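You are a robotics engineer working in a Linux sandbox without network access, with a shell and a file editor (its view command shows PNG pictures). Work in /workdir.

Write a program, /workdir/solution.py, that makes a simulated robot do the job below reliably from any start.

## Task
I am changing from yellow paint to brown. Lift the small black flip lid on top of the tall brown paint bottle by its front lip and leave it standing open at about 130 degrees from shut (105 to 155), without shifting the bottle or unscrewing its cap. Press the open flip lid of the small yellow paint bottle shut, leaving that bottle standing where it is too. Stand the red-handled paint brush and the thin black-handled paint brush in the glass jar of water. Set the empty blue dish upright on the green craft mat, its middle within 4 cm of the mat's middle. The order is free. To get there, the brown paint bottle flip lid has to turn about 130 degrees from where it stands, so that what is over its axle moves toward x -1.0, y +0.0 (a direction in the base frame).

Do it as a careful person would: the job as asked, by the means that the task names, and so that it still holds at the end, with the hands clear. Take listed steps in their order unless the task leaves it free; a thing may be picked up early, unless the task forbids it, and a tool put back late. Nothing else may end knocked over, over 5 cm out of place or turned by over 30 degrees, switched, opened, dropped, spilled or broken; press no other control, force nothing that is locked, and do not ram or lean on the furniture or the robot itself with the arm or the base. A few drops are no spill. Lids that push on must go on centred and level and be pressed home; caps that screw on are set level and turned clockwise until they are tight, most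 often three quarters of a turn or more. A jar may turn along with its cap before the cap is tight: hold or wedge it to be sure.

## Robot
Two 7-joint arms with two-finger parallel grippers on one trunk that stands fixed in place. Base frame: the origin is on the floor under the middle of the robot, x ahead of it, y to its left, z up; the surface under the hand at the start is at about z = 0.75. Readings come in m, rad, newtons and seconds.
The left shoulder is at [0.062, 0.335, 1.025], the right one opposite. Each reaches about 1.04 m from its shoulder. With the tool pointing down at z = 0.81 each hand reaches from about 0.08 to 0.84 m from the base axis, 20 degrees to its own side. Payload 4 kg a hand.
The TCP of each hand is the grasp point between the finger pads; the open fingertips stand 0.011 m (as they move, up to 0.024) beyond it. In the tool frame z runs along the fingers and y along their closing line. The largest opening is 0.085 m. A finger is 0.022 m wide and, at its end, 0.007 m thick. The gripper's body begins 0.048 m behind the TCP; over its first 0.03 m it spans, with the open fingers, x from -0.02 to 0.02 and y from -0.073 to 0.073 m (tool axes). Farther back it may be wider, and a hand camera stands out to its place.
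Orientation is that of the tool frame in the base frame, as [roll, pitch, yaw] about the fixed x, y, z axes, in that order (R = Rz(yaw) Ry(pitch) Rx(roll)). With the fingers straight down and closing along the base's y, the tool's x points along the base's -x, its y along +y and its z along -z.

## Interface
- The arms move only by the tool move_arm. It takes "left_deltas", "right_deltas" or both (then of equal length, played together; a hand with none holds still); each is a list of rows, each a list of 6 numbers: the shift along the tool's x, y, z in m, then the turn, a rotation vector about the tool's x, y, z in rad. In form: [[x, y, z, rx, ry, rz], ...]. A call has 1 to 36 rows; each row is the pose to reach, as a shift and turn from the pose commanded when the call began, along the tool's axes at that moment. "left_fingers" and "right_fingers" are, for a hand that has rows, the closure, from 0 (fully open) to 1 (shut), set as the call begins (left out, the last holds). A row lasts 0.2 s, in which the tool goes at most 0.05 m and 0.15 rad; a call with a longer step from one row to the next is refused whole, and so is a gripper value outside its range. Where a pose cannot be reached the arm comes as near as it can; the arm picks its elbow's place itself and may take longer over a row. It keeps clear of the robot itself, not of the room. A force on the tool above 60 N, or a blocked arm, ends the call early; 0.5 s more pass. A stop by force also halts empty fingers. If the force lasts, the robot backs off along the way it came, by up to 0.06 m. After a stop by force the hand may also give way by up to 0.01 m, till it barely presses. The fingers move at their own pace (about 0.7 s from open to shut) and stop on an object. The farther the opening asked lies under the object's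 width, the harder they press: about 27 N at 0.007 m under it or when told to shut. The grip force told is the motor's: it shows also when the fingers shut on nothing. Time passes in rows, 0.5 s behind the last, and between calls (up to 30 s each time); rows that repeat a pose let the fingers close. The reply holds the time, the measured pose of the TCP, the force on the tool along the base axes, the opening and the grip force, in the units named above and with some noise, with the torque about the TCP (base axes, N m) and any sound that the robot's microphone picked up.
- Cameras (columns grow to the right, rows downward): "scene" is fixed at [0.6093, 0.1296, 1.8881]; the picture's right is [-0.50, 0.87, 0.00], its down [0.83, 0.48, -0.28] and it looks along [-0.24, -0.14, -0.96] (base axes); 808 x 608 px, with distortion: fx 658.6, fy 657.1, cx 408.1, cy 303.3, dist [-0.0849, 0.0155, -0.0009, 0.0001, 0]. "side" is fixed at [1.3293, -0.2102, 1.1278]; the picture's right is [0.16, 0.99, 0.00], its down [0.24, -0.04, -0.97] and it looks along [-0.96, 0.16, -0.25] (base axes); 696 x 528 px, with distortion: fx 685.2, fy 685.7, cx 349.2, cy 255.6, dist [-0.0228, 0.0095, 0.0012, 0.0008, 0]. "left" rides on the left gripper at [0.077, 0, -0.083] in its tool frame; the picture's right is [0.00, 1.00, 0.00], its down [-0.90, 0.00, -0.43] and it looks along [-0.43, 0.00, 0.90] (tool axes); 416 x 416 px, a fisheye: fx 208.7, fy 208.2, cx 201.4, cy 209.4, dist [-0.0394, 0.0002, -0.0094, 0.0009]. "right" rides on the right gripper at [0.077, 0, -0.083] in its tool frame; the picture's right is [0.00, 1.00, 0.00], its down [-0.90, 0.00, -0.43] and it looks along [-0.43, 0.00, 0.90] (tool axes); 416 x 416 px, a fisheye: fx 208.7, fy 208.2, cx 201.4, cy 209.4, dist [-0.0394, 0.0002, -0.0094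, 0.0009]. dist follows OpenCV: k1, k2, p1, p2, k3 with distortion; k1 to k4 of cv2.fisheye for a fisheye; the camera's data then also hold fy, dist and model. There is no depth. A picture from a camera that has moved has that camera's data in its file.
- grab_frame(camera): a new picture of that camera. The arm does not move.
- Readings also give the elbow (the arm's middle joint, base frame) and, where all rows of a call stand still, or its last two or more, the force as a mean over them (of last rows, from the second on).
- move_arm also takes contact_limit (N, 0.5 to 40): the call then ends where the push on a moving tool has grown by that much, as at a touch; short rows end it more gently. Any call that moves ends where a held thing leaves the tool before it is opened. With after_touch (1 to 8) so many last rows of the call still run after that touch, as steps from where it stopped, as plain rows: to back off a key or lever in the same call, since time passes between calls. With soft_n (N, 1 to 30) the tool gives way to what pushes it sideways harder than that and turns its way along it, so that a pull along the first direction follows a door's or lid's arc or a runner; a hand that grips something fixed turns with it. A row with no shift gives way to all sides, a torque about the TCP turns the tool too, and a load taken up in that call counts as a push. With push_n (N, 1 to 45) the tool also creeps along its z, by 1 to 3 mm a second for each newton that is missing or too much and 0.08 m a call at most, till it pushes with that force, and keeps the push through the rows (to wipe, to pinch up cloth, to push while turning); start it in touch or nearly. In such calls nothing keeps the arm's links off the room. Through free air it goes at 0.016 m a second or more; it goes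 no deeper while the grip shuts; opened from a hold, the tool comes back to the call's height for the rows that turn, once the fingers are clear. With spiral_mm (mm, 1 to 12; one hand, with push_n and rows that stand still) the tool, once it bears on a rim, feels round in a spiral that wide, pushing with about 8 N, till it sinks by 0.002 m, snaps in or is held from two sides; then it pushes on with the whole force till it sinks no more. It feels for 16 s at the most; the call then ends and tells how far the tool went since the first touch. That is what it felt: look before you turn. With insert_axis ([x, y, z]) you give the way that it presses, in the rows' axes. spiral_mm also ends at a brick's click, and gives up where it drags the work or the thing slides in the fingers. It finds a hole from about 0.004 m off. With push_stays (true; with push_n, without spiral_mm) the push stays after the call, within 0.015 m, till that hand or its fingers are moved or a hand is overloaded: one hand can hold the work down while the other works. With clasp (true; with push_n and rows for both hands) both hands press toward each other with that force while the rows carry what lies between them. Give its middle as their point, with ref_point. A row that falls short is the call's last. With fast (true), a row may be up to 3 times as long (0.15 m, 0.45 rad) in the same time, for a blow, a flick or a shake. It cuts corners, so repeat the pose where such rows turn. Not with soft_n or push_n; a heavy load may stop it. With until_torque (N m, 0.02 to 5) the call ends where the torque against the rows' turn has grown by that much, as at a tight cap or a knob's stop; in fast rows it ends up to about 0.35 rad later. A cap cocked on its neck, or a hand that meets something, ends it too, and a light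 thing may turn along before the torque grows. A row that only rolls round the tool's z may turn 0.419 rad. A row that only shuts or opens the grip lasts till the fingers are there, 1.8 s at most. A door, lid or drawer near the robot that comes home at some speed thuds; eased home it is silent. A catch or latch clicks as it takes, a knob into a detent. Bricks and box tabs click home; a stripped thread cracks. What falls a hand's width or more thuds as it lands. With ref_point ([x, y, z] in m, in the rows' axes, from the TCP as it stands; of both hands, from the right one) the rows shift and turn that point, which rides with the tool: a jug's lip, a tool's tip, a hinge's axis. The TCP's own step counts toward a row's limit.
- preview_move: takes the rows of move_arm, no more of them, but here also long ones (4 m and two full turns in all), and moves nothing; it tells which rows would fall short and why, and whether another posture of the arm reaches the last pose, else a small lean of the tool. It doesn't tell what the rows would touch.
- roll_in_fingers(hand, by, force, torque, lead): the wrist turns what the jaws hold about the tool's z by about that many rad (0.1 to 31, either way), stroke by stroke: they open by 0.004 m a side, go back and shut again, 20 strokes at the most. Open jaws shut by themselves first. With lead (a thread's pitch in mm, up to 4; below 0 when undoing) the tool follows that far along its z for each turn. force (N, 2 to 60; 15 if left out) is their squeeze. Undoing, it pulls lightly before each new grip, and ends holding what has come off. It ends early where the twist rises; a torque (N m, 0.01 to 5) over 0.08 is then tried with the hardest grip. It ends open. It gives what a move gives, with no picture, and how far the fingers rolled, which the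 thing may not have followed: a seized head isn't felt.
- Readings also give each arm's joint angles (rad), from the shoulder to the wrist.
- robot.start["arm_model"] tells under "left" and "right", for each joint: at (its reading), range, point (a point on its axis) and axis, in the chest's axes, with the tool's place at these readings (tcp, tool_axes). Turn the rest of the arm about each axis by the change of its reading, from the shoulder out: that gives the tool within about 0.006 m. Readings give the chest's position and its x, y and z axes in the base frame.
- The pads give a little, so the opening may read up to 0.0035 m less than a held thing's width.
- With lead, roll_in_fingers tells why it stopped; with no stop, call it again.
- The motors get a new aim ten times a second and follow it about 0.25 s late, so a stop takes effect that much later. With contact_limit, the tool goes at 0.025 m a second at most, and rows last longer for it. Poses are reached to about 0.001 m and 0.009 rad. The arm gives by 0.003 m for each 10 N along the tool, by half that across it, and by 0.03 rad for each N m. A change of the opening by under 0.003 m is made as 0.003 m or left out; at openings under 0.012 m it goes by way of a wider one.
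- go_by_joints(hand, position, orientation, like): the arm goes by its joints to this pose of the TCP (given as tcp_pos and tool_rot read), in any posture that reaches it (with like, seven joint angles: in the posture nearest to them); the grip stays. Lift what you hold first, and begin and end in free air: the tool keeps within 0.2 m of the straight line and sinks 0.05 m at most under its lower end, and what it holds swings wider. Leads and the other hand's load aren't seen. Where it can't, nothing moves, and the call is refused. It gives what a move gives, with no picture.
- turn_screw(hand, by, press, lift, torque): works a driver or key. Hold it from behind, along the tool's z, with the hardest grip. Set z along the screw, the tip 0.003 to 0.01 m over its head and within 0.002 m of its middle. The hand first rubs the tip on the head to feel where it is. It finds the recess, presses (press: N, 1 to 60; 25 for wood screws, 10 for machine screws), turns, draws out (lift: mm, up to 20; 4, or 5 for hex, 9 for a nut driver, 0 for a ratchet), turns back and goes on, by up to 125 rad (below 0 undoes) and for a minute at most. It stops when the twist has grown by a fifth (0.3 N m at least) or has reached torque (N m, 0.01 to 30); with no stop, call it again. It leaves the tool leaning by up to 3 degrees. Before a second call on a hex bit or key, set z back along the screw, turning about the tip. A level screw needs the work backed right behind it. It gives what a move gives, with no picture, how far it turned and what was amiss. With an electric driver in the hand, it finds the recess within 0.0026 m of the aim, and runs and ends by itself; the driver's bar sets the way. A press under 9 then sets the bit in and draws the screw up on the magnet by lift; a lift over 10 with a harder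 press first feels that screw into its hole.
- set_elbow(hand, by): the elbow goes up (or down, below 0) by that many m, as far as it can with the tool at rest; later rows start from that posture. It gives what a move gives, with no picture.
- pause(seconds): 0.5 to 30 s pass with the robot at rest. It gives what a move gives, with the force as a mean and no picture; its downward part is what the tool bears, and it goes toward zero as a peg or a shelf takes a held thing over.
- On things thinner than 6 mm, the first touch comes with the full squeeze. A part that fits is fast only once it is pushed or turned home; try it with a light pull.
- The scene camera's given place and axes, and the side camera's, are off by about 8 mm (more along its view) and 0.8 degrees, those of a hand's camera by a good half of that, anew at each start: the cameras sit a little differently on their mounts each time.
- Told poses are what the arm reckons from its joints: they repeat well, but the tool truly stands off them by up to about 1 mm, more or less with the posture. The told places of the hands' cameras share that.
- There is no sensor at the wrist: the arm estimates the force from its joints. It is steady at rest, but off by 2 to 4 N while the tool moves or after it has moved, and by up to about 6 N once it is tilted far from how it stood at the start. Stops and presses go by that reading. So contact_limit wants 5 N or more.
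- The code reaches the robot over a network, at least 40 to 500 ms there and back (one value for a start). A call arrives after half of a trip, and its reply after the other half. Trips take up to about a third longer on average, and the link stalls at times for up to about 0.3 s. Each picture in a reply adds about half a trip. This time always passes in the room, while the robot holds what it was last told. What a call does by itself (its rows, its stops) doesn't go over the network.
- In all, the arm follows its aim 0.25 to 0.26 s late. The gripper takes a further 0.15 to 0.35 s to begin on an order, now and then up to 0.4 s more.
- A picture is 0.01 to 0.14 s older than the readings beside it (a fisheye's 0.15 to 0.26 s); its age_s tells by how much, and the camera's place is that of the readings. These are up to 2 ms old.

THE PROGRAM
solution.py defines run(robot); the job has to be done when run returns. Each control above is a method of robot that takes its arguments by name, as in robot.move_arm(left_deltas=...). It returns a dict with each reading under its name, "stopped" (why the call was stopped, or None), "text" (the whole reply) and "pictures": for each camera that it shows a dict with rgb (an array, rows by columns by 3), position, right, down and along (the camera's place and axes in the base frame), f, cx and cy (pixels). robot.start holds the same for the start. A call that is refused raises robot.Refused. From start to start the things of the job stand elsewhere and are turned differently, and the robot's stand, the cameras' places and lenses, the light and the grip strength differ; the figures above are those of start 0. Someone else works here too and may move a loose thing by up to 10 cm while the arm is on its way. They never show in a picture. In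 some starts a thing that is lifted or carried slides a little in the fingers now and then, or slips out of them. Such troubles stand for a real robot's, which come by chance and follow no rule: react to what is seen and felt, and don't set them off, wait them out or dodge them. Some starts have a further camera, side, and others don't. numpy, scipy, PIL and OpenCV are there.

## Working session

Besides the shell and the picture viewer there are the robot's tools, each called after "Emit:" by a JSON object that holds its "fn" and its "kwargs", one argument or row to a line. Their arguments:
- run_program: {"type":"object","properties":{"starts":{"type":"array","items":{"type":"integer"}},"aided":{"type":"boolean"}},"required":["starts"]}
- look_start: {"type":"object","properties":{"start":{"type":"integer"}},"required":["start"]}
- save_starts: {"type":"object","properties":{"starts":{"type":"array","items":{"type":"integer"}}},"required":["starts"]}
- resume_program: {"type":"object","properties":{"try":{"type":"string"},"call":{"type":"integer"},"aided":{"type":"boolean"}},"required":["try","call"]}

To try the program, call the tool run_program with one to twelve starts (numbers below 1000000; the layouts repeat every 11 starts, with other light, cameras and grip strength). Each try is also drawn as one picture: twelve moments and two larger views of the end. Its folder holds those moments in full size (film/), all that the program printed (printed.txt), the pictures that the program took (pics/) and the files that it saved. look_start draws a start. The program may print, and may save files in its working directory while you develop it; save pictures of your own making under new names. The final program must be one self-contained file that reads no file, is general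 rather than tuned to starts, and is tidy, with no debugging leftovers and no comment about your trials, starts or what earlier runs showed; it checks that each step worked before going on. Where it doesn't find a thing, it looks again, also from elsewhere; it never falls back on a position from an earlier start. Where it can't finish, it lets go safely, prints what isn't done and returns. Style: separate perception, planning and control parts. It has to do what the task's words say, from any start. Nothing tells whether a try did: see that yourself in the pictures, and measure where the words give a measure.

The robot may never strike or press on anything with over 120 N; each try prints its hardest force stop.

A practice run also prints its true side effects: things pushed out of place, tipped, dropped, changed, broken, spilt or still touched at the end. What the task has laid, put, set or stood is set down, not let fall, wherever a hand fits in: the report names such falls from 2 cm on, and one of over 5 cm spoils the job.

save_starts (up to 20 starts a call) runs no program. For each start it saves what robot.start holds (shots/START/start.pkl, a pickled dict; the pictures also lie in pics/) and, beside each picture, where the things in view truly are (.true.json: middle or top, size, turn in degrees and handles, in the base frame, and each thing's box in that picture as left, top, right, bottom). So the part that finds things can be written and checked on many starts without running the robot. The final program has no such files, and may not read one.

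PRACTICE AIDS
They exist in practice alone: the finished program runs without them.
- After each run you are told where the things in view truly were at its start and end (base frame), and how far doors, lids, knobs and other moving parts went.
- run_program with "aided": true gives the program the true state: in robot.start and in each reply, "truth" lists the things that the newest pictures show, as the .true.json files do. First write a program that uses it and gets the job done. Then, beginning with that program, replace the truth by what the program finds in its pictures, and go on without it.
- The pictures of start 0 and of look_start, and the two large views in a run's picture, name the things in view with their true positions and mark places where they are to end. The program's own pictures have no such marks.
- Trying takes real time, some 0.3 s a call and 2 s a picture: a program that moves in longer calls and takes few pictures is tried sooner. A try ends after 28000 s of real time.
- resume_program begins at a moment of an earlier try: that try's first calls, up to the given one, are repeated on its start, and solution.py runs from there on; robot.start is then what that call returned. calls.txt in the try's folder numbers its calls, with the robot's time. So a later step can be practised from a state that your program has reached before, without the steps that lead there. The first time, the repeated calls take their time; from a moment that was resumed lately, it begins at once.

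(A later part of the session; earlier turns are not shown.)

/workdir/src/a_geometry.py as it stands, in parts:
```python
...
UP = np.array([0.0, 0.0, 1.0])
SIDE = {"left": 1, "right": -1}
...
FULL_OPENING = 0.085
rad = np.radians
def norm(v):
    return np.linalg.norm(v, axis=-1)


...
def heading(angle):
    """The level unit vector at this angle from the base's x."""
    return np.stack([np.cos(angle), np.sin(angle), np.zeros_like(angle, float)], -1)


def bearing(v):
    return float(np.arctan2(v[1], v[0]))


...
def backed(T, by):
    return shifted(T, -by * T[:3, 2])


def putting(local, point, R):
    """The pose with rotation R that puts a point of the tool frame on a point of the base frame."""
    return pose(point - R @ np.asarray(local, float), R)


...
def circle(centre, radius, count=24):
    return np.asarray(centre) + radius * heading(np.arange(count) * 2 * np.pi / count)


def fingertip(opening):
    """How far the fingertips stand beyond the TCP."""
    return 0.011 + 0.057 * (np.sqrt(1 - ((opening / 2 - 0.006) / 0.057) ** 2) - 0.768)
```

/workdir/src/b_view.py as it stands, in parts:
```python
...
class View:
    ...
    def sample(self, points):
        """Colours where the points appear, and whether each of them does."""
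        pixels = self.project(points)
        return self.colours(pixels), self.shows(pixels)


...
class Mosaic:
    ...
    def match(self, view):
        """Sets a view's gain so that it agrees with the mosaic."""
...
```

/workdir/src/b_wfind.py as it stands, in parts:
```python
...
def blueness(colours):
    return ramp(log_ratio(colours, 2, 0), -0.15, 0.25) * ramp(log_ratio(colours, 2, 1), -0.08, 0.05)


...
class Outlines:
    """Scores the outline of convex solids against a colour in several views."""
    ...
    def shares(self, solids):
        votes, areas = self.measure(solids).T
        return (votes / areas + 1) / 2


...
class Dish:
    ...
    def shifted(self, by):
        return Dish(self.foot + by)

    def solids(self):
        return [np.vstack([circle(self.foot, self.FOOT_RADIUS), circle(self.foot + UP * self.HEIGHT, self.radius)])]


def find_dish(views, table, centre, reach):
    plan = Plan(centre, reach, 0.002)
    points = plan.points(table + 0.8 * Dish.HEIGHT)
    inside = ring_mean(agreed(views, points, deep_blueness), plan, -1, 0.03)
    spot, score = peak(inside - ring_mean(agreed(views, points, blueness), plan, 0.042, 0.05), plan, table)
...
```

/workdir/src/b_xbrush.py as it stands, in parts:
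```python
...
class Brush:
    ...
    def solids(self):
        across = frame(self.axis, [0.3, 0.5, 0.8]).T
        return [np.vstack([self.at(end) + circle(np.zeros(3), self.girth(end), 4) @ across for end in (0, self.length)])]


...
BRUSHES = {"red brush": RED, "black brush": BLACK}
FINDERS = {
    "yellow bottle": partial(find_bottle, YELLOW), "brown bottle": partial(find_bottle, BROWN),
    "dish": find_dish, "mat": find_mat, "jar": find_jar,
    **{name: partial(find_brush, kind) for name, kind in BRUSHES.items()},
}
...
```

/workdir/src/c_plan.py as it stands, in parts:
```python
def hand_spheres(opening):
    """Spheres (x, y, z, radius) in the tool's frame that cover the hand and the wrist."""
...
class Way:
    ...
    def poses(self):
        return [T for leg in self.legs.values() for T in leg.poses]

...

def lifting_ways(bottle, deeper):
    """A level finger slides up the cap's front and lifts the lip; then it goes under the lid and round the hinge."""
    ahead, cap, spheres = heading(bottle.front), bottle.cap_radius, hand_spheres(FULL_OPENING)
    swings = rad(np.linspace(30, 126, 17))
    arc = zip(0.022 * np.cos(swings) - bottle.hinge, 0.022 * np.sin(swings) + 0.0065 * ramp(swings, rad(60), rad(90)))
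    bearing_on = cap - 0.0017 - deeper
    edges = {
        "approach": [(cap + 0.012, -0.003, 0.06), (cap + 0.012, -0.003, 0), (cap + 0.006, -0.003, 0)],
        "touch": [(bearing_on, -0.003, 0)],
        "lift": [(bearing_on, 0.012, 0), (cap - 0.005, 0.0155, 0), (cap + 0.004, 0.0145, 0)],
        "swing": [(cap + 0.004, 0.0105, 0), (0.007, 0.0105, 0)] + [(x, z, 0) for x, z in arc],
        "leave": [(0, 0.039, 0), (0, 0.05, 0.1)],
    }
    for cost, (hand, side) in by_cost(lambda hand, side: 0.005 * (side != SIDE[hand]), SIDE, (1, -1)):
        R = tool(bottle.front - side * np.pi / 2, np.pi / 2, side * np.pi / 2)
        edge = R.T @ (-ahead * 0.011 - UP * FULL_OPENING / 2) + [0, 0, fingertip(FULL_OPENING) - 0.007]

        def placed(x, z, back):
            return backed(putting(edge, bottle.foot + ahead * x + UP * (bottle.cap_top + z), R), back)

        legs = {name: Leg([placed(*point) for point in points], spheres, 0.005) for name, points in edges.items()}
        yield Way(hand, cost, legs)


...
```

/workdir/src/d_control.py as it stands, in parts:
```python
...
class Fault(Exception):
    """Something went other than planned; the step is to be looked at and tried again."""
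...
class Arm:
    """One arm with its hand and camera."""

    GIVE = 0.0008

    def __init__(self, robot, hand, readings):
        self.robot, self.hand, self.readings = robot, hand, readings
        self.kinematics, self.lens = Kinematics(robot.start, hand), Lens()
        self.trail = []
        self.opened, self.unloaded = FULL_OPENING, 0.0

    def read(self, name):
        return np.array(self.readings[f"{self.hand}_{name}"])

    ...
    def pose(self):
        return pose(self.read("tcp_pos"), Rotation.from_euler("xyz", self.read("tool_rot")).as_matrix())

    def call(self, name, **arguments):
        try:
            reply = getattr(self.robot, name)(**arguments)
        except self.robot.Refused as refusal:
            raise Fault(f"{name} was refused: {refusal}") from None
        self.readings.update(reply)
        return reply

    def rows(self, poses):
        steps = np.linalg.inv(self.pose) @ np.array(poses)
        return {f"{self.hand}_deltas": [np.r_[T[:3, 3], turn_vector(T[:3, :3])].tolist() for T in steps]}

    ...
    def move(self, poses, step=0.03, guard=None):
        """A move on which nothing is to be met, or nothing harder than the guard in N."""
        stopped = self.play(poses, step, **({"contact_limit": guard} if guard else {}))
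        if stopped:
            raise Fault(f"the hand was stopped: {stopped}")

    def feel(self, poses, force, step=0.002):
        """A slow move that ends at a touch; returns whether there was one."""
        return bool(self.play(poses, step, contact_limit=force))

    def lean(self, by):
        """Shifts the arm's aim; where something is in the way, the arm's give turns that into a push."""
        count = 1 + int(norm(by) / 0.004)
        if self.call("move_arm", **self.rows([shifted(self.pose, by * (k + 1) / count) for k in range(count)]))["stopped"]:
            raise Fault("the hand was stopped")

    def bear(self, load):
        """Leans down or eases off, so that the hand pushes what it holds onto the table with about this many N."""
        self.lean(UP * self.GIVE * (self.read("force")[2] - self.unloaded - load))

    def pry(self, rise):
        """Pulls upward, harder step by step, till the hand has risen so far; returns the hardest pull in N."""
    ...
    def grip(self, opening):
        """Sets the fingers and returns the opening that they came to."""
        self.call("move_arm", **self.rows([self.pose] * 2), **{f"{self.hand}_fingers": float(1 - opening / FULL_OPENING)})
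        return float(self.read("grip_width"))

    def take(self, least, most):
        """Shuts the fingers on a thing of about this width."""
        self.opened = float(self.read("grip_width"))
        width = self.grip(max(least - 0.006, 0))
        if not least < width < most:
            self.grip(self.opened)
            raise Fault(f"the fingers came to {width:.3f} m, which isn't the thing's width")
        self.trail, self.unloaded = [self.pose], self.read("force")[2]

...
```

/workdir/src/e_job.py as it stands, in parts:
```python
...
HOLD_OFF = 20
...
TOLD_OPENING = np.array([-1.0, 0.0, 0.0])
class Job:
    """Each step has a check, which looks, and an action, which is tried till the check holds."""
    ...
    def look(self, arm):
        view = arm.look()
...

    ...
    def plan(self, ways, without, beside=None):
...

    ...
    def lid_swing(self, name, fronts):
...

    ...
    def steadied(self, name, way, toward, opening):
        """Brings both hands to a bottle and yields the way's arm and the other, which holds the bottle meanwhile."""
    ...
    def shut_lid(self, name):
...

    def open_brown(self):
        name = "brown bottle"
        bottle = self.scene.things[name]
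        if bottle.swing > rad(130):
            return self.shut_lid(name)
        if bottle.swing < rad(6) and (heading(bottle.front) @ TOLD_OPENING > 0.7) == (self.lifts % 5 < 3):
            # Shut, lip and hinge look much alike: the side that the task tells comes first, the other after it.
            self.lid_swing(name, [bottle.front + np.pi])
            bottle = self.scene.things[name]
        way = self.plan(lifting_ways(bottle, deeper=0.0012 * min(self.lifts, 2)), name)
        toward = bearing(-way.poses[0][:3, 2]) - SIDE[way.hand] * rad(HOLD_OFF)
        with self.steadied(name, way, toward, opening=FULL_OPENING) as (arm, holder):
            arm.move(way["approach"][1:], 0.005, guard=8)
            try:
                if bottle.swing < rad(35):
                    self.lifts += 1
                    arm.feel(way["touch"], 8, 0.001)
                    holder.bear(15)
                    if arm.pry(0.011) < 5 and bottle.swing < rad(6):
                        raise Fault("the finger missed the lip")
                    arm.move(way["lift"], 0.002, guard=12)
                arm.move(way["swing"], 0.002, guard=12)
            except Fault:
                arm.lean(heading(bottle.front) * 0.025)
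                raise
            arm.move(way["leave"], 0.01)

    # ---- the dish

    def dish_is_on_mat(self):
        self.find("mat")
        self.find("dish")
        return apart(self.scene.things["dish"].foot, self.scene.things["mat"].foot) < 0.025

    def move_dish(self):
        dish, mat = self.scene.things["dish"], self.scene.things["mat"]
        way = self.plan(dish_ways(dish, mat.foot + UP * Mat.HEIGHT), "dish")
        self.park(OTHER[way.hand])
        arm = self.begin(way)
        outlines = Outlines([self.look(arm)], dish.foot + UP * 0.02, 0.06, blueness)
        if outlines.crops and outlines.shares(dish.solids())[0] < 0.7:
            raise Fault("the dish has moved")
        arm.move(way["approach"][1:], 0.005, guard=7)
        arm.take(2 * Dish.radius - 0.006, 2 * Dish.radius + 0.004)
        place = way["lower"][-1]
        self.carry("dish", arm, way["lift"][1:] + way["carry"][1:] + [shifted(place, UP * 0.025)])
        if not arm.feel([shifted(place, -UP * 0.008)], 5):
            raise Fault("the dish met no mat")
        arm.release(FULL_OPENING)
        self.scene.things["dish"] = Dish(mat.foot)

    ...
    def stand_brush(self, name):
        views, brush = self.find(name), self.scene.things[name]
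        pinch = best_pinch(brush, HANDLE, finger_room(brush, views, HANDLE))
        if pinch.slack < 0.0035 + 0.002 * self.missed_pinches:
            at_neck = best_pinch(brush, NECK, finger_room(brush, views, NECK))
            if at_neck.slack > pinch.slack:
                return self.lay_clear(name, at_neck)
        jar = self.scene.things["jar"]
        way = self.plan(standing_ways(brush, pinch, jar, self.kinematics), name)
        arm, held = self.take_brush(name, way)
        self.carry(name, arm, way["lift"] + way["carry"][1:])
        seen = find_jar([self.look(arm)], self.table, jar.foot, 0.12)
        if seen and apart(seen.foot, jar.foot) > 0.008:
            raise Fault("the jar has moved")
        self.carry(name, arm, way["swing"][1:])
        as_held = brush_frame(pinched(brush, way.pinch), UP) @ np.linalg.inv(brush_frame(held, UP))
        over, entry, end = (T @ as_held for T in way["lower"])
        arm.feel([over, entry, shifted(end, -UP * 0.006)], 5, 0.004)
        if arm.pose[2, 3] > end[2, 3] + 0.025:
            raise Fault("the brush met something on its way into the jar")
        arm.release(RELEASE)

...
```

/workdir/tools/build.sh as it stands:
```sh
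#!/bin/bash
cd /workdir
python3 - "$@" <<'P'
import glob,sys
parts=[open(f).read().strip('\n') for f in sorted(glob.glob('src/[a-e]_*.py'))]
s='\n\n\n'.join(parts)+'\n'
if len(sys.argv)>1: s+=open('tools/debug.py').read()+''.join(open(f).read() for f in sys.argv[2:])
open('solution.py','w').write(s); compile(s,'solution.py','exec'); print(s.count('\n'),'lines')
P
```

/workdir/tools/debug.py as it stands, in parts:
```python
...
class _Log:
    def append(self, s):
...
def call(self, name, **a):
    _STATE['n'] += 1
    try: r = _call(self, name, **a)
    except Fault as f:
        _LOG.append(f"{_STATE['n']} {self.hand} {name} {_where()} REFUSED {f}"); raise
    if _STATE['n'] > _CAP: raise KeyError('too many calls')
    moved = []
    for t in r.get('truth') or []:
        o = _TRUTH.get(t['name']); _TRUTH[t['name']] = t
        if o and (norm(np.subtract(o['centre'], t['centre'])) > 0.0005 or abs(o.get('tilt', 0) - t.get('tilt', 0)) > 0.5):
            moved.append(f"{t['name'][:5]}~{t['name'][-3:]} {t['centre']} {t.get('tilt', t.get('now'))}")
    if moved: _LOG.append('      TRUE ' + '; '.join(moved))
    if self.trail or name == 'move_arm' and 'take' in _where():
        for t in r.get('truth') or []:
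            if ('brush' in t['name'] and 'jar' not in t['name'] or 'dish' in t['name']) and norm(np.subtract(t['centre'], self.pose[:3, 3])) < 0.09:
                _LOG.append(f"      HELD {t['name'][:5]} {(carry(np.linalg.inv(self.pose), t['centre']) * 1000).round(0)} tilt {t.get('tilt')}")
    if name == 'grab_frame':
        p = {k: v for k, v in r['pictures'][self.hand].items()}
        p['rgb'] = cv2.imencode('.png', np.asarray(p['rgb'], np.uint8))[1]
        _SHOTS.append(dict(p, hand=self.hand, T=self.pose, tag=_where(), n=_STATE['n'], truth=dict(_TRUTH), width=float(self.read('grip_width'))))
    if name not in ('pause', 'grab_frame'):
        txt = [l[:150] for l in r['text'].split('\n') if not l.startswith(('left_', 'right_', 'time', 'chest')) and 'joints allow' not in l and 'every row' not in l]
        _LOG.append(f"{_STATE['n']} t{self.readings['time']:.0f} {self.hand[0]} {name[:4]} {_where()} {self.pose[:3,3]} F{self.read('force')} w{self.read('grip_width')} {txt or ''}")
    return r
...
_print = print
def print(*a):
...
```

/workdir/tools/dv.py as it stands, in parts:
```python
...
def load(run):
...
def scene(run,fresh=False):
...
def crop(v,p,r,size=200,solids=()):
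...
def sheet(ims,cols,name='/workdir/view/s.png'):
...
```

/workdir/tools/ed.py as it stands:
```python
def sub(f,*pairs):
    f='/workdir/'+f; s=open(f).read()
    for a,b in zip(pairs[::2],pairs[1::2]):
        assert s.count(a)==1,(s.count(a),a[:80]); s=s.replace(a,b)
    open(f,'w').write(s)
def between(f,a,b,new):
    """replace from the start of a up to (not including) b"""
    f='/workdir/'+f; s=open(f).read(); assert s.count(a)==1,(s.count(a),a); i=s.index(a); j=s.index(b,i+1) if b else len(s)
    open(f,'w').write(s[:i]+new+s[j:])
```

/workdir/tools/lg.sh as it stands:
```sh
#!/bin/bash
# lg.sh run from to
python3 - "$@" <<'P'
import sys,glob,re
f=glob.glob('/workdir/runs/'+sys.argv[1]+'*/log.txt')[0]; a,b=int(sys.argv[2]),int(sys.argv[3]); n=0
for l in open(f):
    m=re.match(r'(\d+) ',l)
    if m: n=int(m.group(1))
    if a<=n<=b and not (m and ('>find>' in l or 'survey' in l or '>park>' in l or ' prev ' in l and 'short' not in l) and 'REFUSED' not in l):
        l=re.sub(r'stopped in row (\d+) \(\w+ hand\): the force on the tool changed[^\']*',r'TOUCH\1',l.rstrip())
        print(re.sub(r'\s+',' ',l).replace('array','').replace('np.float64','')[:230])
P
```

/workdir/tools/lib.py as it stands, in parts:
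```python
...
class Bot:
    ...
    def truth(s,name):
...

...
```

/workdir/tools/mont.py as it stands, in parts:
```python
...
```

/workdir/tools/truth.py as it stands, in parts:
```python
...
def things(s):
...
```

```bash
cd /workdir; ls runs/020_start117; python3 - <<'E'
import cv2,numpy as np,glob
ims=[]
for c in ('left','right'):
    im=cv2.imread(f'/workdir/runs/020_start117/shot_{c}.png'); ims.append(cv2.resize(im,(624,624),interpolation=cv2.INTER_CUBIC))
cv2.imwrite('/workdir/view/s.png',np.hstack(ims))
E
```

```text
calls.txt
film
film.png
pics
printed.txt
shot_left.png
shot_right.png
shot_scene.png
shot_side.png
solution.py
```

View /workdir/view/s.png

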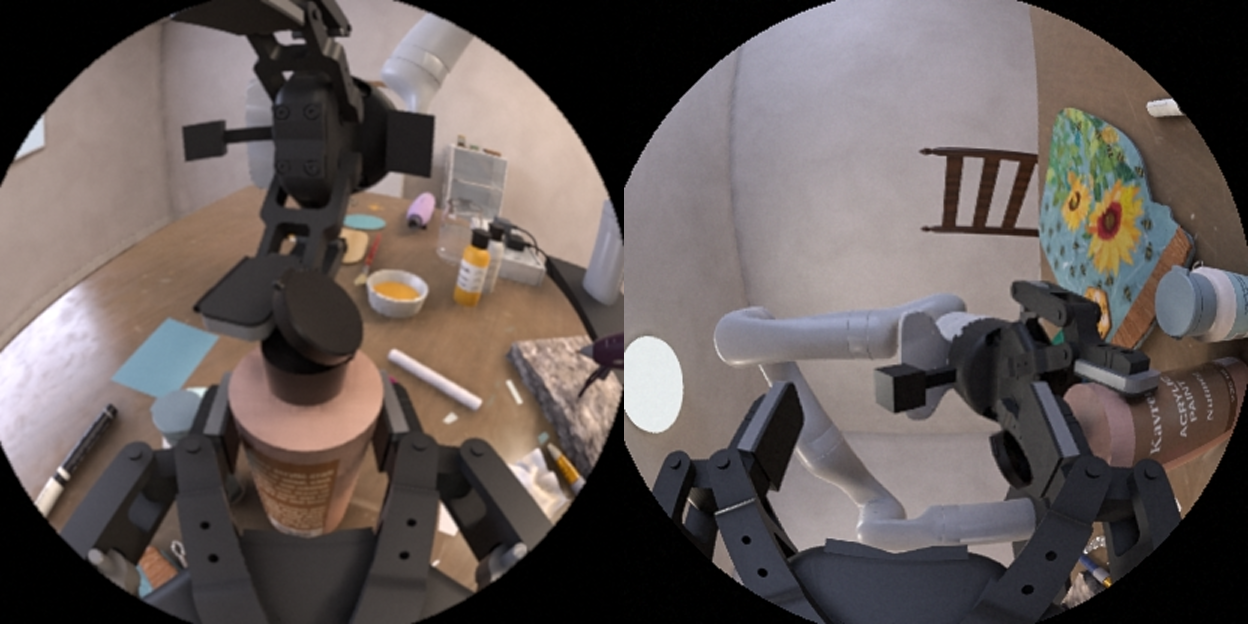

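```bash
cd /workdir; python3 - <<'E'
import cv2,numpy as np,glob
ims=[]
for c,(x,y) in (('left',(185,215)),('right',(280,295))):
    im=cv2.imread(f'/workdir/runs/020_start117/shot_{c}.png')[y-60:y+60,x-60:x+60]
    im=cv2.resize(im,(600,600),interpolation=cv2.INTER_CUBIC); ims.append((255*(im/255.)**0.5).astype(np.uint8))
cv2.imwrite('/workdir/view/s.png',np.hstack(ims))
E
```

```text
(no output)
```

View /workdir/view/s.png

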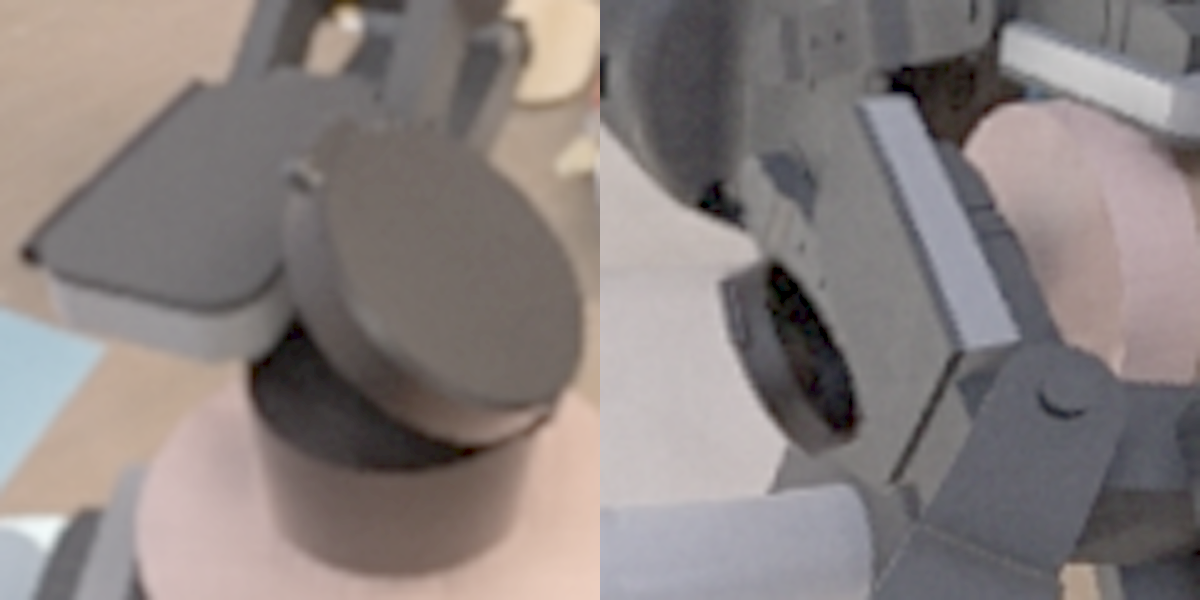

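```bash
cd /workdir; cat > /tmp/x2.py <<'E'

def run(robot):
    rd = dict(robot.start); arm = Arm(robot, 'right', rd)
    def tr(n): return next((t for t in rd.get('truth', []) if t['name'] == n), {})
    foot = np.array([0.536, 0.150, 0.896]); R = arm.pose[:3, :3]; ahead = np.array([1., 0, 0])
    def placed(x, z, deep=0.007):
        edge = R.T @ (-ahead * 0.011 - UP * FULL_OPENING / 2) + [0, 0, fingertip(FULL_OPENING) - deep]
        return putting(edge, foot + ahead * x + UP * z, R)
    def show(tag, x, z, deep=0.007):
        e = (arm.pose[:3, 3] - placed(0, 0, deep)[:3, 3]) * 1000
        _print(tag, 'aim %.1f %.1f' % (x * 1000, z * 1000), 'at', e.round(1), 'F', arm.read('force'), 'lid', tr('brown paint bottle flip lid').get('now'), tr('brown paint bottle cap').get('centre'))
    show('start', 0, 0)
    for x, z in [(0.0115, 0.012), (0.0075, 0.0165), (0.003, 0.021), (-0.003, 0.0235), (-0.010, 0.025), (-0.0143, 0.026), (-0.022, 0.0255), (-0.027, 0.0243)]:
        s = arm.feel([placed(x, z)], 12); show('STOP' if s else 'arc', x, z)
    for deep in (0.007, 0.001, 0.013):
        for x in (0.011, 0.007, 0.002, -0.004):
            arm.move([placed(x, 0.025, deep)], 0.005)
            s = arm.feel([placed(x, 0.002, deep)], 5, 0.001); show('deep %.0f' % (deep * 1000), x, 0, deep)
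            arm.move([placed(x, 0.025, deep)], 0.005)
E
tools/build.sh debug /tmp/x2.py
```

```text
1837 lines
```

Emit:
{"fn": "resume_program", "kwargs": {
  "try": "019_start117",
  "call": 254,
  "aided": true
}}

```text
start 117: the program ran to its end; ended at 535 s after 44 calls; force stops 0; side effects: brown paint is still touched; picture: runs/021_start117/film.png
truly, at the start (base frame, m): brown paint bottle flip lid middle [0.537, 0.151, 0.9], turned to -0.0 degrees (shut 0.0, open 165.0); flat paint brush middle [0.564, -0.225, 0.754], turned -180.0 degrees; brush water jar middle [0.425, -0.285, 0.797], turned 90.0 degrees; round paint brush middle [0.679, -0.225, 0.754], turned -179.0 degrees; blue mixing dish middle [0.505, -0.195, 0.764], turned 90.0 degrees; green craft mat middle [0.403, 0.351, 0.751], turned 145.0 degrees; yellow paint bottle flip lid middle [0.403, -0.153, 0.855], turned to 100.0 degrees (shut 0.0, open 165.0); brown paint bottle cap middle [0.537, 0.151, 0.889], turned 90.0 degrees; white paint bottle flip lid middle [0.391, -0.195, 0.846], turned to -0.0 degrees (shut 0.0, open 165.0); white paint bottle cap middle [0.39, -0.195, 0.835], turned 75.0 degrees; yellow paint bottle cap middle [0.42, -0.15, 0.835], turned 100.0 degrees; brown paint bottle middle [0.537, 0.151, 0.821], turned 90.0 degrees; decoupage glue bottle flip lid middle [0.596, 0.16, 0.842], turned to -0.0 degrees (shut 0.0, open 165.0); loaded glue stick middle [0.237, 0.061, 0.881], slid to 0.0 (shut 0.0, open 0.055); decoupage glue bottle cap middle [0.595, 0.16, 0.832], turned 98.0 degrees; white paper strip middle [0.432, 0.202, 0.75], its own corners [[0.448, 0.188, 0.75], [0.452, 0.192, 0.75], [0.412, 0.211, 0.75], [0.412, 0.211, 0.75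]], 100% lying open
truly, at the end (base frame, m): brown paint bottle flip lid middle [0.51, 0.15, 0.904], turned to 138.8 degrees (shut 0.0, open 165.0); flat paint brush middle [0.564, -0.225, 0.754], turned -180.0 degrees; brush water jar middle [0.425, -0.285, 0.797], turned 90.0 degrees; round paint brush middle [0.679, -0.225, 0.754], turned -179.0 degrees; blue mixing dish middle [0.403, 0.351, 0.766], turned 90.0 degrees; green craft mat middle [0.403, 0.351, 0.751], turned 145.0 degrees; yellow paint bottle flip lid middle [0.421, -0.15, 0.846], turned to -0.0 degrees (shut 0.0, open 165.0); brown paint bottle cap middle [0.537, 0.15, 0.889], turned 89.0 degrees; brown paint bottle middle [0.537, 0.15, 0.822], turned 89.0 degrees; decoupage glue bottle flip lid middle [0.596, 0.16, 0.842], turned to -0.0 degrees (shut 0.0, open 165.0); decoupage glue bottle cap middle [0.595, 0.16, 0.832], turned 98.0 degrees; decoupage glue bottle middle [0.595, 0.16, 0.793], turned 98.0 degrees; grey paper strip middle [0.492, 0.065, 0.75], its own corners [[0.51, 0.056, 0.75], [0.514, 0.061, 0.75], [0.475, 0.074, 0.75], [0.471, 0.069, 0.75]], 100% lying open; white paper offcut middle [0.434, 0.133, 0.75], its own corners [[0.445, 0.122, 0.75], [0.443, 0.148, 0.75], [0.43, 0.152, 0.75], [0.417, 0.11, 0.75]], 100% lying open; pink mixing cup middle [0.509, 0.042, 0.758], turned 90.0 degrees; white paper strip middle [0.432, 0.202, 0.75], its own corners [[0.448, 0.188, 0.75], [0.452, 0.192, 0.75], [0.412, 0.211, 0.75], [0.412, 0.211, 0.75]], 100% lying open
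truly, parts that move: brown paint bottle flip lid turns from 0 (shut) to 165 (open) degrees: -0 at the start, -0 to 138.8 on the way, 138.8 at the end; yellow paint bottle flip lid turns from 0 (shut) to 165 (open) degrees: 100 at the start, -0 to 100 on the way, -0 at the end; white paint bottle flip lid turns from 0 (shut) to 165 (open) degrees: -0 at the start, -0 to -0 on the way, -0 at the end; decoupage glue bottle flip lid turns from 0 (shut) to 165 (open) degrees: -0 at the start, -0 to -0 on the way, -0 at the end; loaded glue stick slides from 0 (shut) to 55 (open) mm: 0 at the start, 0 to 0 on the way, 0 at the end; glue gun trigger turns from 0 (shut) to 20 (open) degrees: -0 at the start, -0 to -0 on the way, -0 at the end; fairy light switch slides from 0 (shut) to 6 (open) mm: 0 at the start, 0 to 0 on the way, 0 at the end
start aim 0.0 0.0 at [11.7  0.9 13.8] F [ 3.3 -2.1  3.2] lid 21.3 [0.536, 0.15, 0.889]
arc aim 11.5 12.0 at [11.4  0.5 13.5] F [ 4.9 -1.5  3.7] lid 20.8 [0.536, 0.15, 0.889]
arc aim 7.5 16.5 at [ 5.7  1.  14.8] F [ 2.2 -0.4  4.5] lid 37.9 [0.536, 0.15, 0.889]
arc aim 3.0 21.0 at [ 4.  -1.1 22. ] F [0.5 1.4 1.8] lid 51.4 [0.536, 0.15, 0.889]
arc aim -3.0 23.5 at [-3.2  0.6 22.9] F [ 2.2 -0.4  1.9] lid 66.0 [0.536, 0.15, 0.889]
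arc aim -10.0 25.0 at [-9.8  0.2 25.5] F [ 1.5 -0.1  2.4] lid 83.1 [0.536, 0.15, 0.889]
arc aim -14.3 26.0 at [-14.1  -0.4  26.1] F [ 2.6 -0.3  2.1] lid 95.2 [0.537, 0.15, 0.889]
arc aim -22.0 25.5 at [-21.7  -0.2  24.8] F [0.8 0.2 2.8] lid 119.4 [0.537, 0.15, 0.889]
arc aim -27.0 24.3 at [-27.3   0.7  24.2] F [1.1 0.1 2.2] lid 138.2 [0.537, 0.149, 0.889]
deep 7 aim 11.0 0.0 at [11.8 -0.2  6.6] F [2.  0.1 5.9] lid 138.4 [0.537, 0.15, 0.889]
deep 7 aim 7.0 0.0 at [ 7.2 -0.5 14. ] F [1.1 0.4 5.5] lid 138.5 [0.537, 0.15, 0.889]
deep 7 aim 2.0 0.0 at [ 1.7 -0.8 15. ] F [1.8 0.1 4.2] lid 138.5 [0.537, 0.149, 0.889]
deep 7 aim -4.0 0.0 at [-3.8 -0.2 14.7] F [2.  1.2 4.7] lid 138.5 [0.537, 0.149, 0.889]
deep 1 aim 11.0 0.0 at [10.8  0.7  4.3] F [ 1.  -0.7  6.7] lid 138.6 [0.537, 0.149, 0.889]
deep 1 aim 7.0 0.0 at [ 7.  -0.2 14.8] F [2.5 0.4 6.2] lid 138.6 [0.537, 0.149, 0.889]
deep 1 aim 2.0 0.0 at [ 2.1  0.3 14.9] F [ 1.4 -0.6  5.5] lid 138.6 [0.537, 0.149, 0.889]
deep 1 aim -4.0 0.0 at [-4.7 -0.4 14.8] F [2.3 0.8 4.4] lid 138.7 [0.537, 0.149, 0.889]
deep 13 aim 11.0 0.0 at [11.6 -0.2  8.1] F [3.3 0.1 5.7] lid 138.7 [0.537, 0.15, 0.889]
deep 13 aim 7.0 0.0 at [ 6.8  0.2 15. ] F [ 2.2 -0.1  3.4] lid 138.8 [0.537, 0.15, 0.889]
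deep 13 aim 2.0 0.0 at [ 2.6  0.1 14.9] F [ 0.8 -0.3  3.5] lid 138.8 [0.537, 0.149, 0.889]
deep 13 aim -4.0 0.0 at [-3.8  0.4 15. ] F [1.6 0.9 3.4] lid 138.8 [0.537, 0.15, 0.889]
```

```bash
cd /workdir; tools/lg.sh 019_start113 134 150 | grep -v "woode~bee" | cut -c1-220; echo; tools/lg.sh 019_start117 634 655 | grep -v "woode~bee" | cut -c1-220; echo;  tools/lg.sh 019_start113 246 258 | grep -v "woode~bee" | cut -c1-200
```

```text
134 t256 r move move_dish>begin>travel>rise>move [ 0.6485 -0.2661 1.0004] F[-0.3 0.8 0.2] w0.0851
135 t258 r go_b move_dish>begin>travel>swing [ 0.5867 -0.2629 1.0021] F[-0.2 1.1 0.1] w0.0851
137 t260 r move move_dish>begin>travel>move [ 0.5878 -0.2623 0.8735] F[-0.8 0.4 0.6] w0.0851
 TRUE blue ~ish [0.575, -0.231, 0.764] 0; bare ~tag [0.705, -0.085, 0.752] 0
140 t266 r move move_dish>move [ 0.6045 -0.2438 0.777 ] F[-1.1 -0.4 0.6] w0.0851
 TRUE bare ~tag [0.735, -0.165, 0.752] 0; bare ~tag [0.705, -0.085, 0.752] 0
 HELD flat [13. 64. 28.] tilt 90
 HELD blue [-15. -30. 9.] tilt 0
141 t268 r move move_dish>take>grip [ 0.6044 -0.2437 0.7768] F[-1.5 -0.2 0.6] w0.0605
142 right move_arm move_dish>take>grip REFUSED move_arm was refused: -0.0011764705882351123 is not a number from 0 to 1
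!!! Trying to set the dish on the mat: move_arm was refused: -0.0011764705882351123 is not a number from 0 to 1
 TRUE bare ~tag [0.735, -0.165, 0.752] 0
143 t268 r move withdraw>withdraw>move [ 0.5945 -0.2536 0.8253] F[ 0. -1.3 -1. ] w0.0605
144 t270 r move withdraw>withdraw>rise>move [ 0.5954 -0.2536 1.002 ] F[-0.9 0.5 -0.7] w0.0605

 TRUE bare ~tag [0.635, -0.115, 0.752] 0
635 t1098 r move stand_brush>take_brush>begin>travel>move [0.6406 0.0134 0.8553] F[ 0.2 -2.2 0.5] w0.0848
 TRUE bare ~tag [0.605, -0.035, 0.752] 0; bare ~tag [0.635, -0.115, 0.752] 0
 TRUE bare ~tag [0.605, -0.035, 0.752] 0; bare ~tag [0.635, -0.115, 0.752] 0
 # best_pinch 0.124 open 0.0175 off 0.0000 slack 0.0120 (0s)
 TRUE bare ~tag [0.605, -0.035, 0.752] 0; bare ~tag [0.635, -0.115, 0.752] 0
638 t1101 r move stand_brush>take_brush>grip [0.6406 0.0135 0.8553] F[ 0.6 -2.6 -0.5] w0.0173
 TRUE bare ~tag [0.605, -0.035, 0.752] 0; bare ~tag [0.635, -0.115, 0.752] 0
 HELD round [35. -1. 45.] tilt 89
639 t1103 r move stand_brush>take_brush>move [0.6411 0.0144 0.7991] F[ 0.3 -2.5 0.9] w0.0173
 TRUE bare ~tag [0.605, -0.035, 0.752] 0; bare ~tag [0.635, -0.115, 0.752] 0
 HELD round [35. -0. 21.] tilt 89
640 t1106 r move stand_brush>take_brush>feel [0.6409 0.0136 0.7747] F[-0.9 0.4 1.6] w0.0173 ["TOUCH15's line, as far along as "]
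 TRUE round~ush [0.611, 0.031, 0.754] 89; bare ~tag [0.605, -0.035, 0.752] 0; bare ~tag [0.635, -0.115, 0.752] 0
 HELD round [35. 1. 21.] tilt 89
641 t1108 r move stand_brush>take_brush>take>grip [0.6409 0.0136 0.7747] F[0.1 0.2 1.3] w0.0064
 TRUE round~ush [0.455, -0.314, 0.935] 90
 HELD round [34. 0. 22.] tilt 90
642 t1113 r move stand_brush>carry>move [ 0.4788 -0.3381 0.9567] F[-0.1 0.1 0. ] w0.0064
 HELD round [34. 0. 21.] tilt 90
 HELD round [34. 0. 21.] tilt 90
 TRUE round~ush [0.45, -0.308, 0.958] 158
 HELD round [35. 0. 20.] tilt 158
645 t1117 r move stand_brush>carry>move [ 0.4457 -0.3044 0.9978] F[ 1. -1.1 -1.7] w0.0064
 TRUE flat ~ush [0.419, -0.302, 0.836] 150; round~ush [0.44, -0.3, 0.876] 156
 HELD flat [ 77. -16. 22.] tilt 150
 HELD round [35. 0. 19.] tilt 156
646 t1123 r move stand_brush>feel [ 0.4366 -0.297 0.9156] F[ 0.1 -0.9 0.1] w0.0064 ["TOUCH24's line, as far along as "]
!!! Trying to stand the black brush in the jar: the brush met something on its way into the jar
 TRUE round~ush [0.543, -0.12, 0.92] 88; bare ~tag [0.605, -0.035, 0.752] 0; woode~que [0.625, -0.25, 0.753] 0
 HELD round [35. -0. 21.] tilt 88
647 t1128 r move withdraw>withdraw>put_back>move [ 0.5711 -0.1402 0.9409] F[ 0. -2.3 -0.2] w0.0064
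 TRUE round~ush [0.61, 0.03, 0.774] 89; bare ~tag [0.635, -0.115, 0.752] 0
 HELD round [36. 1. 20.] tilt 89
648 t1132 r move withdraw>withdraw>put_back>move [0.6418 0.012 0.7943] F[-0.5 -1.5 0.1] w0.0061
 TRUE round~ush [0.609, 0.032, 0.754] 89; bare ~tag [0.605, -0.035, 0.752] 0; bare ~tag [0.635, -0.115, 0.752] 0
 HELD round [37. 0. 21.] tilt 89
649 t1135 r move withdraw>withdraw>put_back>feel [0.641 0.0142 0.7748] F[-2. -1.1 1.9] w0.0061 ["TOUCH12's line, as far along as "]
 TRUE bare ~tag [0.605, -0.035, 0.752] 0; bare ~tag [0.635, -0.115, 0.752] 0
650 t1136 r move withdraw>withdraw>put_back>release>grip [0.641 0.0143 0.7748] F[-1.6 -0.9 1.7] w0.0168
 TRUE bare ~tag [0.605, -0.035, 0.752] 0; bare ~tag [0.635, -0.115, 0.752] 0
651 t1137 r move withdraw>withdraw>move [0.6408 0.0138 0.8252] F[ 0.6 -1.7 0. ] w0.0168
 TRUE bare ~tag [0.605, -0.035, 0.752] 0
652 t1139 r move withdraw>withdraw>rise>move [0.6316 0.0085 0.9998] F[-0.3 -0.3 0.5] w0.0168

246 t419 r move open_brown>pry>lean [0.6606 0.0963 0.9357] F[ 0.5 0.9 -6.9] w0.0851
 TRUE brown~lid [0.637, 0.099, 0.9] -0.0; brown~cap [0.637, 0.099, 0.889] 1
247 t419 r move open_brown>pry>lean [0.6602 0.0955 0.9361] F[ 1.2 1.6 -10.3] w0.0851
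 TRUE brown~lid [0.637, 0.098, 0.9] -0.0; brown~cap [0.637, 0.098, 0.889] 1; brown~tle [0.637, 0.099, 0.822] 0
248 t420 r move open_brown>pry>lean [0.6605 0.095 0.9362] F[ 1.5 1.7 -12.7] w0.0851
 TRUE brown~lid [0.636, 0.099, 0.905] 24.9; brown~cap [0.638, 0.099, 0.889] 0; brown~tle [0.638, 0.099, 0.821] 0
249 t422 r move open_brown>pry>lean [0.6603 0.0962 0.9513] F[-3.5 -1.2 -2.7] w0.0851
 TRUE brown~lid [0.635, 0.099, 0.907] 32.0
250 t425 r move open_brown>move [0.6649 0.0976 0.9516] F[-4. -0.5 -3.9] w0.0851
 TRUE brown~lid [0.631, 0.098, 0.907] 32.0; brown~cap [0.635, 0.098, 0.89] 1; brown~tle [0.636, 0.098, 0.822] 1
251 t430 r move open_brown>move [0.6538 0.0958 0.9502] F[-3.4 0.5 -2.5] w0.0851 ["TOUCH19's line, as far along as "]
252 t432 r move open_brown>lean [0.678 0.0977 0.9494] F[-3. -0.1 -3.6] w0.0851
253 t432 r move open_brown>steadied>withdraw>move [0.6786 0.0484 0.9503] F[-2.1 0.4 -2.9] w0.0851
 TRUE brown~lid [0.631, 0.097, 0.907] 32.0
254 t434 r move open_brown>steadied>withdraw>rise>move [0.6793 0.0478 1.0647] F[-4.7 -0.8 -3.9] w0.0851
 TRUE brown~cap [0.634, 0.098, 0.89] 1
255 t435 l move open_brown>steadied>bear>lean [0.6334 0.1025 0.8601] F[-3. -0.3 0.5] w0.0515
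!!! Trying to open the brown bottle's lid: the hand was stopped: TOUCH19's line, as far along as the tool got
 TRUE brown~lid [0.634, 0.1, 0.907] 32.0; brown~cap [0.638, 0.1, 0.889] 0; brown~tle [0.638, 0.1, 0.822] 0
256 t436 l move withdraw>withdraw>put_back>feel [0.6364 0.1043 0.8598] F[-1.2 -0.6 3.2] w0.0515
 TRUE brown~lid [0.635, 0.1, 0.907] 32.0; brown~tle [0.638, 0.1, 0.821] 0
257 t438 l move withdraw>withdraw>put_back>release>grip [0.6361 0.1043 0.8577] F[-3. -1.9 0.7] w0.071
258 t439 l move withdraw>withdraw>move [0.6181 0.1499 0.8681] F[-2.3 -1.2 0.9] w0.071
```

```bash
cd /workdir; sed -i "s/^        o = _TRUTH.get(t\['name'\]); _TRUTH/        if t['name'].startswith('bare') or t['name'].endswith('bee'): continue\n        o = _TRUTH.get(t['name']); _TRUTH/" tools/debug.py; cat > /tmp/v2.py <<'E'
exec(open('/workdir/tools/dv.py').read())
V=load('019_start113'); v=[v for v in V if v.n==139][0]; print(v.truth['blue mixing dish'], v.things['dish'])
d=Dish(v.things['dish']['foot']); o=Outlines([v],d.foot+UP*0.02,0.06,blueness); print(len(o.crops),o.shares(d.solids()))
sheet([crop(v,d.foot+UP*0.02,0.09,416,d.solids()),v.raw],2)
E
python3 /tmp/v2.py; grep -h "stand_brush>feel" runs/01[689]_*/log.txt | awk '{print ($0 ~ /stopped/ ? "T" : "-"), $8}' | tr '\n' ';'; python3 - <<'E'
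import glob,re,numpy as np
for f in sorted(glob.glob('/workdir/runs/01[2-9]*/log.txt')):
    last={}; pend=[]
    for l in open(f):
        if 'TRUE' in l:
            for m in re.finditer(r'(\S.{4}~...) \[([-\d., ]+)\]',l[11:]):
                n=m.group(1); p=np.array(eval(m.group(2)))
                if n.startswith('bare') or 'bee' in n: continue
                if n not in last and n in ('brush~jar','green~mat') : pend.append((n,None,p))
                if n in last and np.linalg.norm(p-last[n])>0.012 and n not in ('round~ush','flat ~ush','brown~lid','yello~lid','blue ~ish'): pend.append((n,last[n],p))
                if n not in last and n in ('round~ush','flat ~ush','blue ~ish'): pend.append((n,'first',p))
                last[n]=p
        m=re.match(r'(\d+) t\d+ \w \w+ (\S+)',l)
        if m:
            for q in pend:
                if 'carry' not in m.group(2) and 'grip' not in m.group(2): print(f[14:26],m.group(1),m.group(2),*q)
            pend=[]
E
```

```text
{'name': 'blue mixing dish', 'centre': [0.605, -0.245, 0.764], 'size': [0.072, 0.07, 0.029], 'yaw': 90.0, 'tilt': 0, 'foot_top_z': [0.75, 0.779]} {'foot': array([ 0.6049, -0.2442,  0.7493])}
1 [0.9864]
- -0.3628;T -0.3583;- -0.3527;T -0.3433;- -0.362;T -0.3555;- -0.2967;T -0.2931;- -0.2786;T -0.2729;- -0.3639;T -0.3577;- -0.3288;T -0.3367;- -0.3358;T -0.3412;- -0.3356;T -0.3419;- -0.3524;T -0.3461;- -0.3401;T -0.3352;- -0.3645;T -0.3592;- -0.34;T -0.3357;- -0.3642;T -0.358;- -0.3743;T -0.3635;- -0.3659;- -0.3597;- -0.3403;T -0.3354;- -0.286;T -0.2812;- -0.2785;T -0.274;- -0.3647;T -0.3583;- -0.3412;T -0.336;- -0.3642;- -0.3575;- -0.355;T -0.3513;- -0.312;T -0.3064;T -0.297;- -0.3042;T -0.2994;- -0.4124;- -0.4076;- -0.3853;T -0.3798;012_start47/ 136 open_brown>move brown~cap [0.636 0.101 0.889] [0.629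 0.105 0.898]
012_start47/ 136 open_brown>move brown~tle [0.636 0.101 0.822] [0.632 0.108 0.831]
012_start47/ 137 open_brown>steadied>withdraw>move brown~cap [0.629 0.105 0.898] [0.641 0.113 0.89 ]
012_start47/ 137 open_brown>steadied>withdraw>move brown~tle [0.632 0.108 0.831] [0.635 0.096 0.825]
012_start47/ 173 open_brown>steadied>withdraw>move brown~cap [0.62  0.08  0.896] [0.628 0.087 0.89 ]
012_start47/ 173 open_brown>steadied>withdraw>move brown~tle [0.623 0.082 0.829] [0.628 0.07  0.825]
016_start101 369 stand_brush>feel brush~jar None [ 0.46  -0.338  0.798]
016_start103 260 open_brown>steadied>lean brown~cap [0.585 0.153 0.89 ] [0.585 0.154 0.902]
016_start103 260 open_brown>steadied>lean brown~tle [0.587 0.153 0.822] [0.586 0.153 0.834]
016_start103 261 withdraw>withdraw>put_back>feel brown~cap [0.585 0.154 0.902] [0.587 0.152 0.889]
016_start103 261 withdraw>withdraw>put_back>feel brown~tle [0.586 0.153 0.834] [0.587 0.151 0.822]
016_start103 458 stand_brush>feel brush~jar None [ 0.47  -0.277  0.798]
016_start58/ 216 open_brown>steadied>lean brown~tle [0.636 0.103 0.822] [0.636 0.103 0.834]
016_start58/ 217 withdraw>withdraw>put_back>feel brown~cap [0.635 0.104 0.901] [0.637 0.102 0.889]
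016_start58/ 217 withdraw>withdraw>put_back>feel brown~tle [0.636 0.103 0.834] [0.637 0.102 0.822]
016_start58/ 717 stand_brush>feel brush~jar None [ 0.546 -0.336  0.798]
018_start109 403 stand_brush>feel brush~jar None [ 0.426 -0.336  0.798]
019_start113 140 move_dish>move blue ~ish first [ 0.575 -0.231  0.764]
019_start115 369 is_standing>find>travel>swing brush~jar None [ 0.519 -0.337  0.797]
019_start116 451 stand_brush>feel brush~jar None [ 0.526 -0.336  0.798]
```

View /workdir/view/s.png

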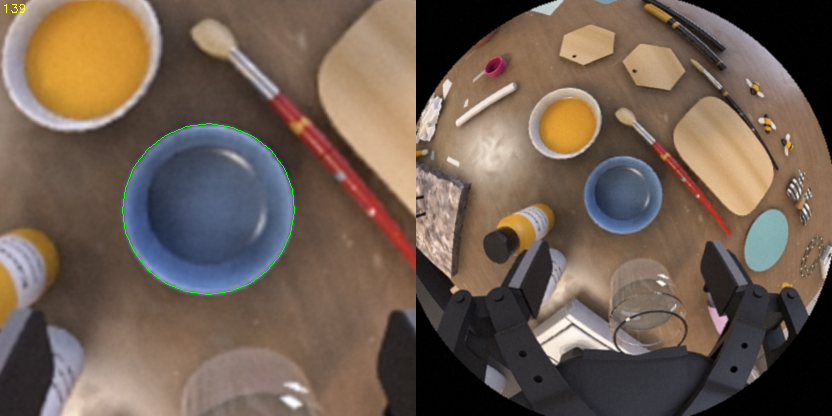

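```bash
cd /workdir; cat > /tmp/e3.py <<'E'
import sys; sys.path.insert(0,'/workdir/tools')
from ed import *
between('src/c_plan.py','def lifting_ways','    for cost, (hand, side) in by_cost','''def lifting_ways(bottle, bite):
    """A level finger slides up the cap's front, lifts the lip and follows the lid's edge, which keeps it off the spout.

    The finger's upper edge is given ahead of the cap's middle, over its top, and backed along the finger.
    """
    ahead, cap, spheres = heading(bottle.front), bottle.cap_radius, hand_spheres(FULL_OPENING)
    arc = [(x - bottle.hinge, z, 0) for x, z, _ in (cap + bottle.hinge) * heading(rad(np.linspace(28, 112, 15)))]
    edges = {
        "approach": [(cap + 0.012, -0.003, 0.06), (cap + 0.012, -0.003, 0), (cap + 0.006, -0.003, 0)],
        "touch": [(cap - bite, -0.003, 0)], "lift": [(cap - bite, 0.012, 0)] + arc[:8], "swing": arc[8:],
        "leave": [(0, 0.039, 0), (0, 0.05, 0.1)],
    }
''')
sub('src/c_plan.py','fingertip(FULL_OPENING) - 0.007]','fingertip(FULL_OPENING) - 0.009]')
sub('src/d_control.py','GIVE = 0.0008','GIVE = 0.00055',
'''        self.call("move_arm", **self.rows([self.pose] * 2), **{f"{self.hand}_fingers": float(1 - opening / FULL_OPENING)})
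''','''        closure = float(np.clip(1 - opening / FULL_OPENING, 0, 1))
        self.call("move_arm", **self.rows([self.pose] * 2), **{f"{self.hand}_fingers": closure})
''','width = self.grip(max(least - 0.006, 0))','width = self.grip(least - 0.006)')
between('src/e_job.py','    def open_brown','    # ---- the dish','''    def open_brown(self):
        name = "brown bottle"
        bottle = self.scene.things[name]
        if bottle.swing > rad(130):
            return self.shut_lid(name)
        shut, bite = bottle.swing < rad(8), 0.0017 if bottle.swing < rad(30) else -0.002
        if shut:
            # Lip and hinge look much alike when shut: the side that the task tells is tried first.
            if (heading(bottle.front) @ TOLD_OPENING > 0.7) == (self.lifts % 5 < 3):
                self.lid_swing(name, [bottle.front + np.pi])
            bottle, bite = self.scene.things[name], bite + 0.0012 * min(self.lifts, 2)
        way = self.plan(lifting_ways(bottle, bite), name)
        toward = bearing(-way.poses[0][:3, 2]) - SIDE[way.hand] * rad(HOLD_OFF)
        with self.steadied(name, way, toward, opening=FULL_OPENING) as (arm, holder):
            arm.move(way["approach"][1:], 0.005, guard=10)
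            try:
                holder.bear(20)
                arm.move(way["touch"], 0.002, guard=18)
                self.lifts += shut
                if shut and arm.pry(0.011) < 3:
                    raise Fault("the finger missed the lip")
                arm.move(way["lift"], 0.002, guard=18)
                arm.move(way["swing"], 0.002, guard=12)
            except Fault:
                arm.lean(heading(bottle.front) * 0.025)
                raise
            arm.move(way["leave"], 0.01)

''')
sub('src/e_job.py',
'''        outlines = Outlines([self.look(arm)], dish.foot + UP * 0.02, 0.06, blueness)
        if outlines.crops and outlines.shares(dish.solids())[0] < 0.7:
            raise Fault("the dish has moved")
        arm.move(way["approach"][1:], 0.005, guard=7)
''','''        grasp = way["approach"][-1]
        arm.move([backed(grasp, 0.03)], 0.005, guard=7)
        if not dish.shows_in(self.look(arm)):
            raise Fault("the dish has moved")
        arm.move([grasp], 0.005, guard=7)
''',
'''        arm.feel([over, entry, shifted(end, -UP * 0.006)], 5, 0.004)
''','''        arm.feel([over, entry], 5, 0.004)
        for force in (5, 7):
            if entry[2, 3] + 0.005 > arm.pose[2, 3] > end[2, 3] + 0.01:
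                arm.feel([shifted(end, -UP * 0.01)], force, 0.004)
''',
'end[2, 3] + 0.025','end[2, 3] + 0.02')
sub('src/b_wfind.py','''circle(self.foot + UP * self.HEIGHT, self.radius)])]

''','''circle(self.foot + UP * self.HEIGHT, self.radius)])]

    def shows_in(self, view):
        """Whether there is blue all round inside its rim."""
        return blueness(view.sample(circle(self.foot + UP * 0.025, self.radius - 0.007))[0]).mean() > 0.75

''')
E
python3 /tmp/e3.py; cat > /tmp/v3.py <<'E'
exec(open('/workdir/tools/dv.py').read())
for r in sorted(glob.glob('runs/01[689]*')):
    for v in load(r[5:]):
        if v.tag.startswith('move_dish'):
            f=v.things['dish']['foot']; print(r[5:],[round(float(blueness(v.sample(circle(f+[d,0,0.025],0.029))[0]).mean()),2) for d in (0,0.005,0.01,0.02)])
E
python3 /tmp/v3.py; cat > tools/only_brown.py <<'E'
_init = Job.__init__
def _only(self, robot):
    _init(self, robot); self.steps = {k: v for k, v in self.steps.items() if 'brown' in k or 'dish' in k}
Job.__init__ = _only
for _n in BRUSHES: del FINDERS[_n]
_CAP = 330
E
tools/build.sh debug tools/only_brown.py
```

```text
016_start101 [1.0, 1.0, 0.76, 0.54]
016_start102 [1.0, 1.0, 0.73, 0.54]
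016_start103 [1.0, 1.0, 0.74, 0.54]
016_start58 [1.0, 1.0, 0.76, 0.54]
018_start102 [1.0, 1.0, 0.74, 0.54]
018_start104 [1.0, 1.0, 0.75, 0.54]
018_start109 [0.96, 1.0, 0.79, 0.56]
019_start113 [1.0, 1.0, 0.76, 0.54]
019_start113 [1.0, 1.0, 0.77, 0.54]
019_start114 [1.0, 1.0, 0.8, 0.57]
019_start115 [1.0, 1.0, 0.75, 0.54]
019_start116 [1.0, 1.0, 0.75, 0.54]
019_start117 [1.0, 1.0, 0.96, 0.56]
019_start118 [0.9, 1.0, 0.72, 0.53]
1834 lines
```

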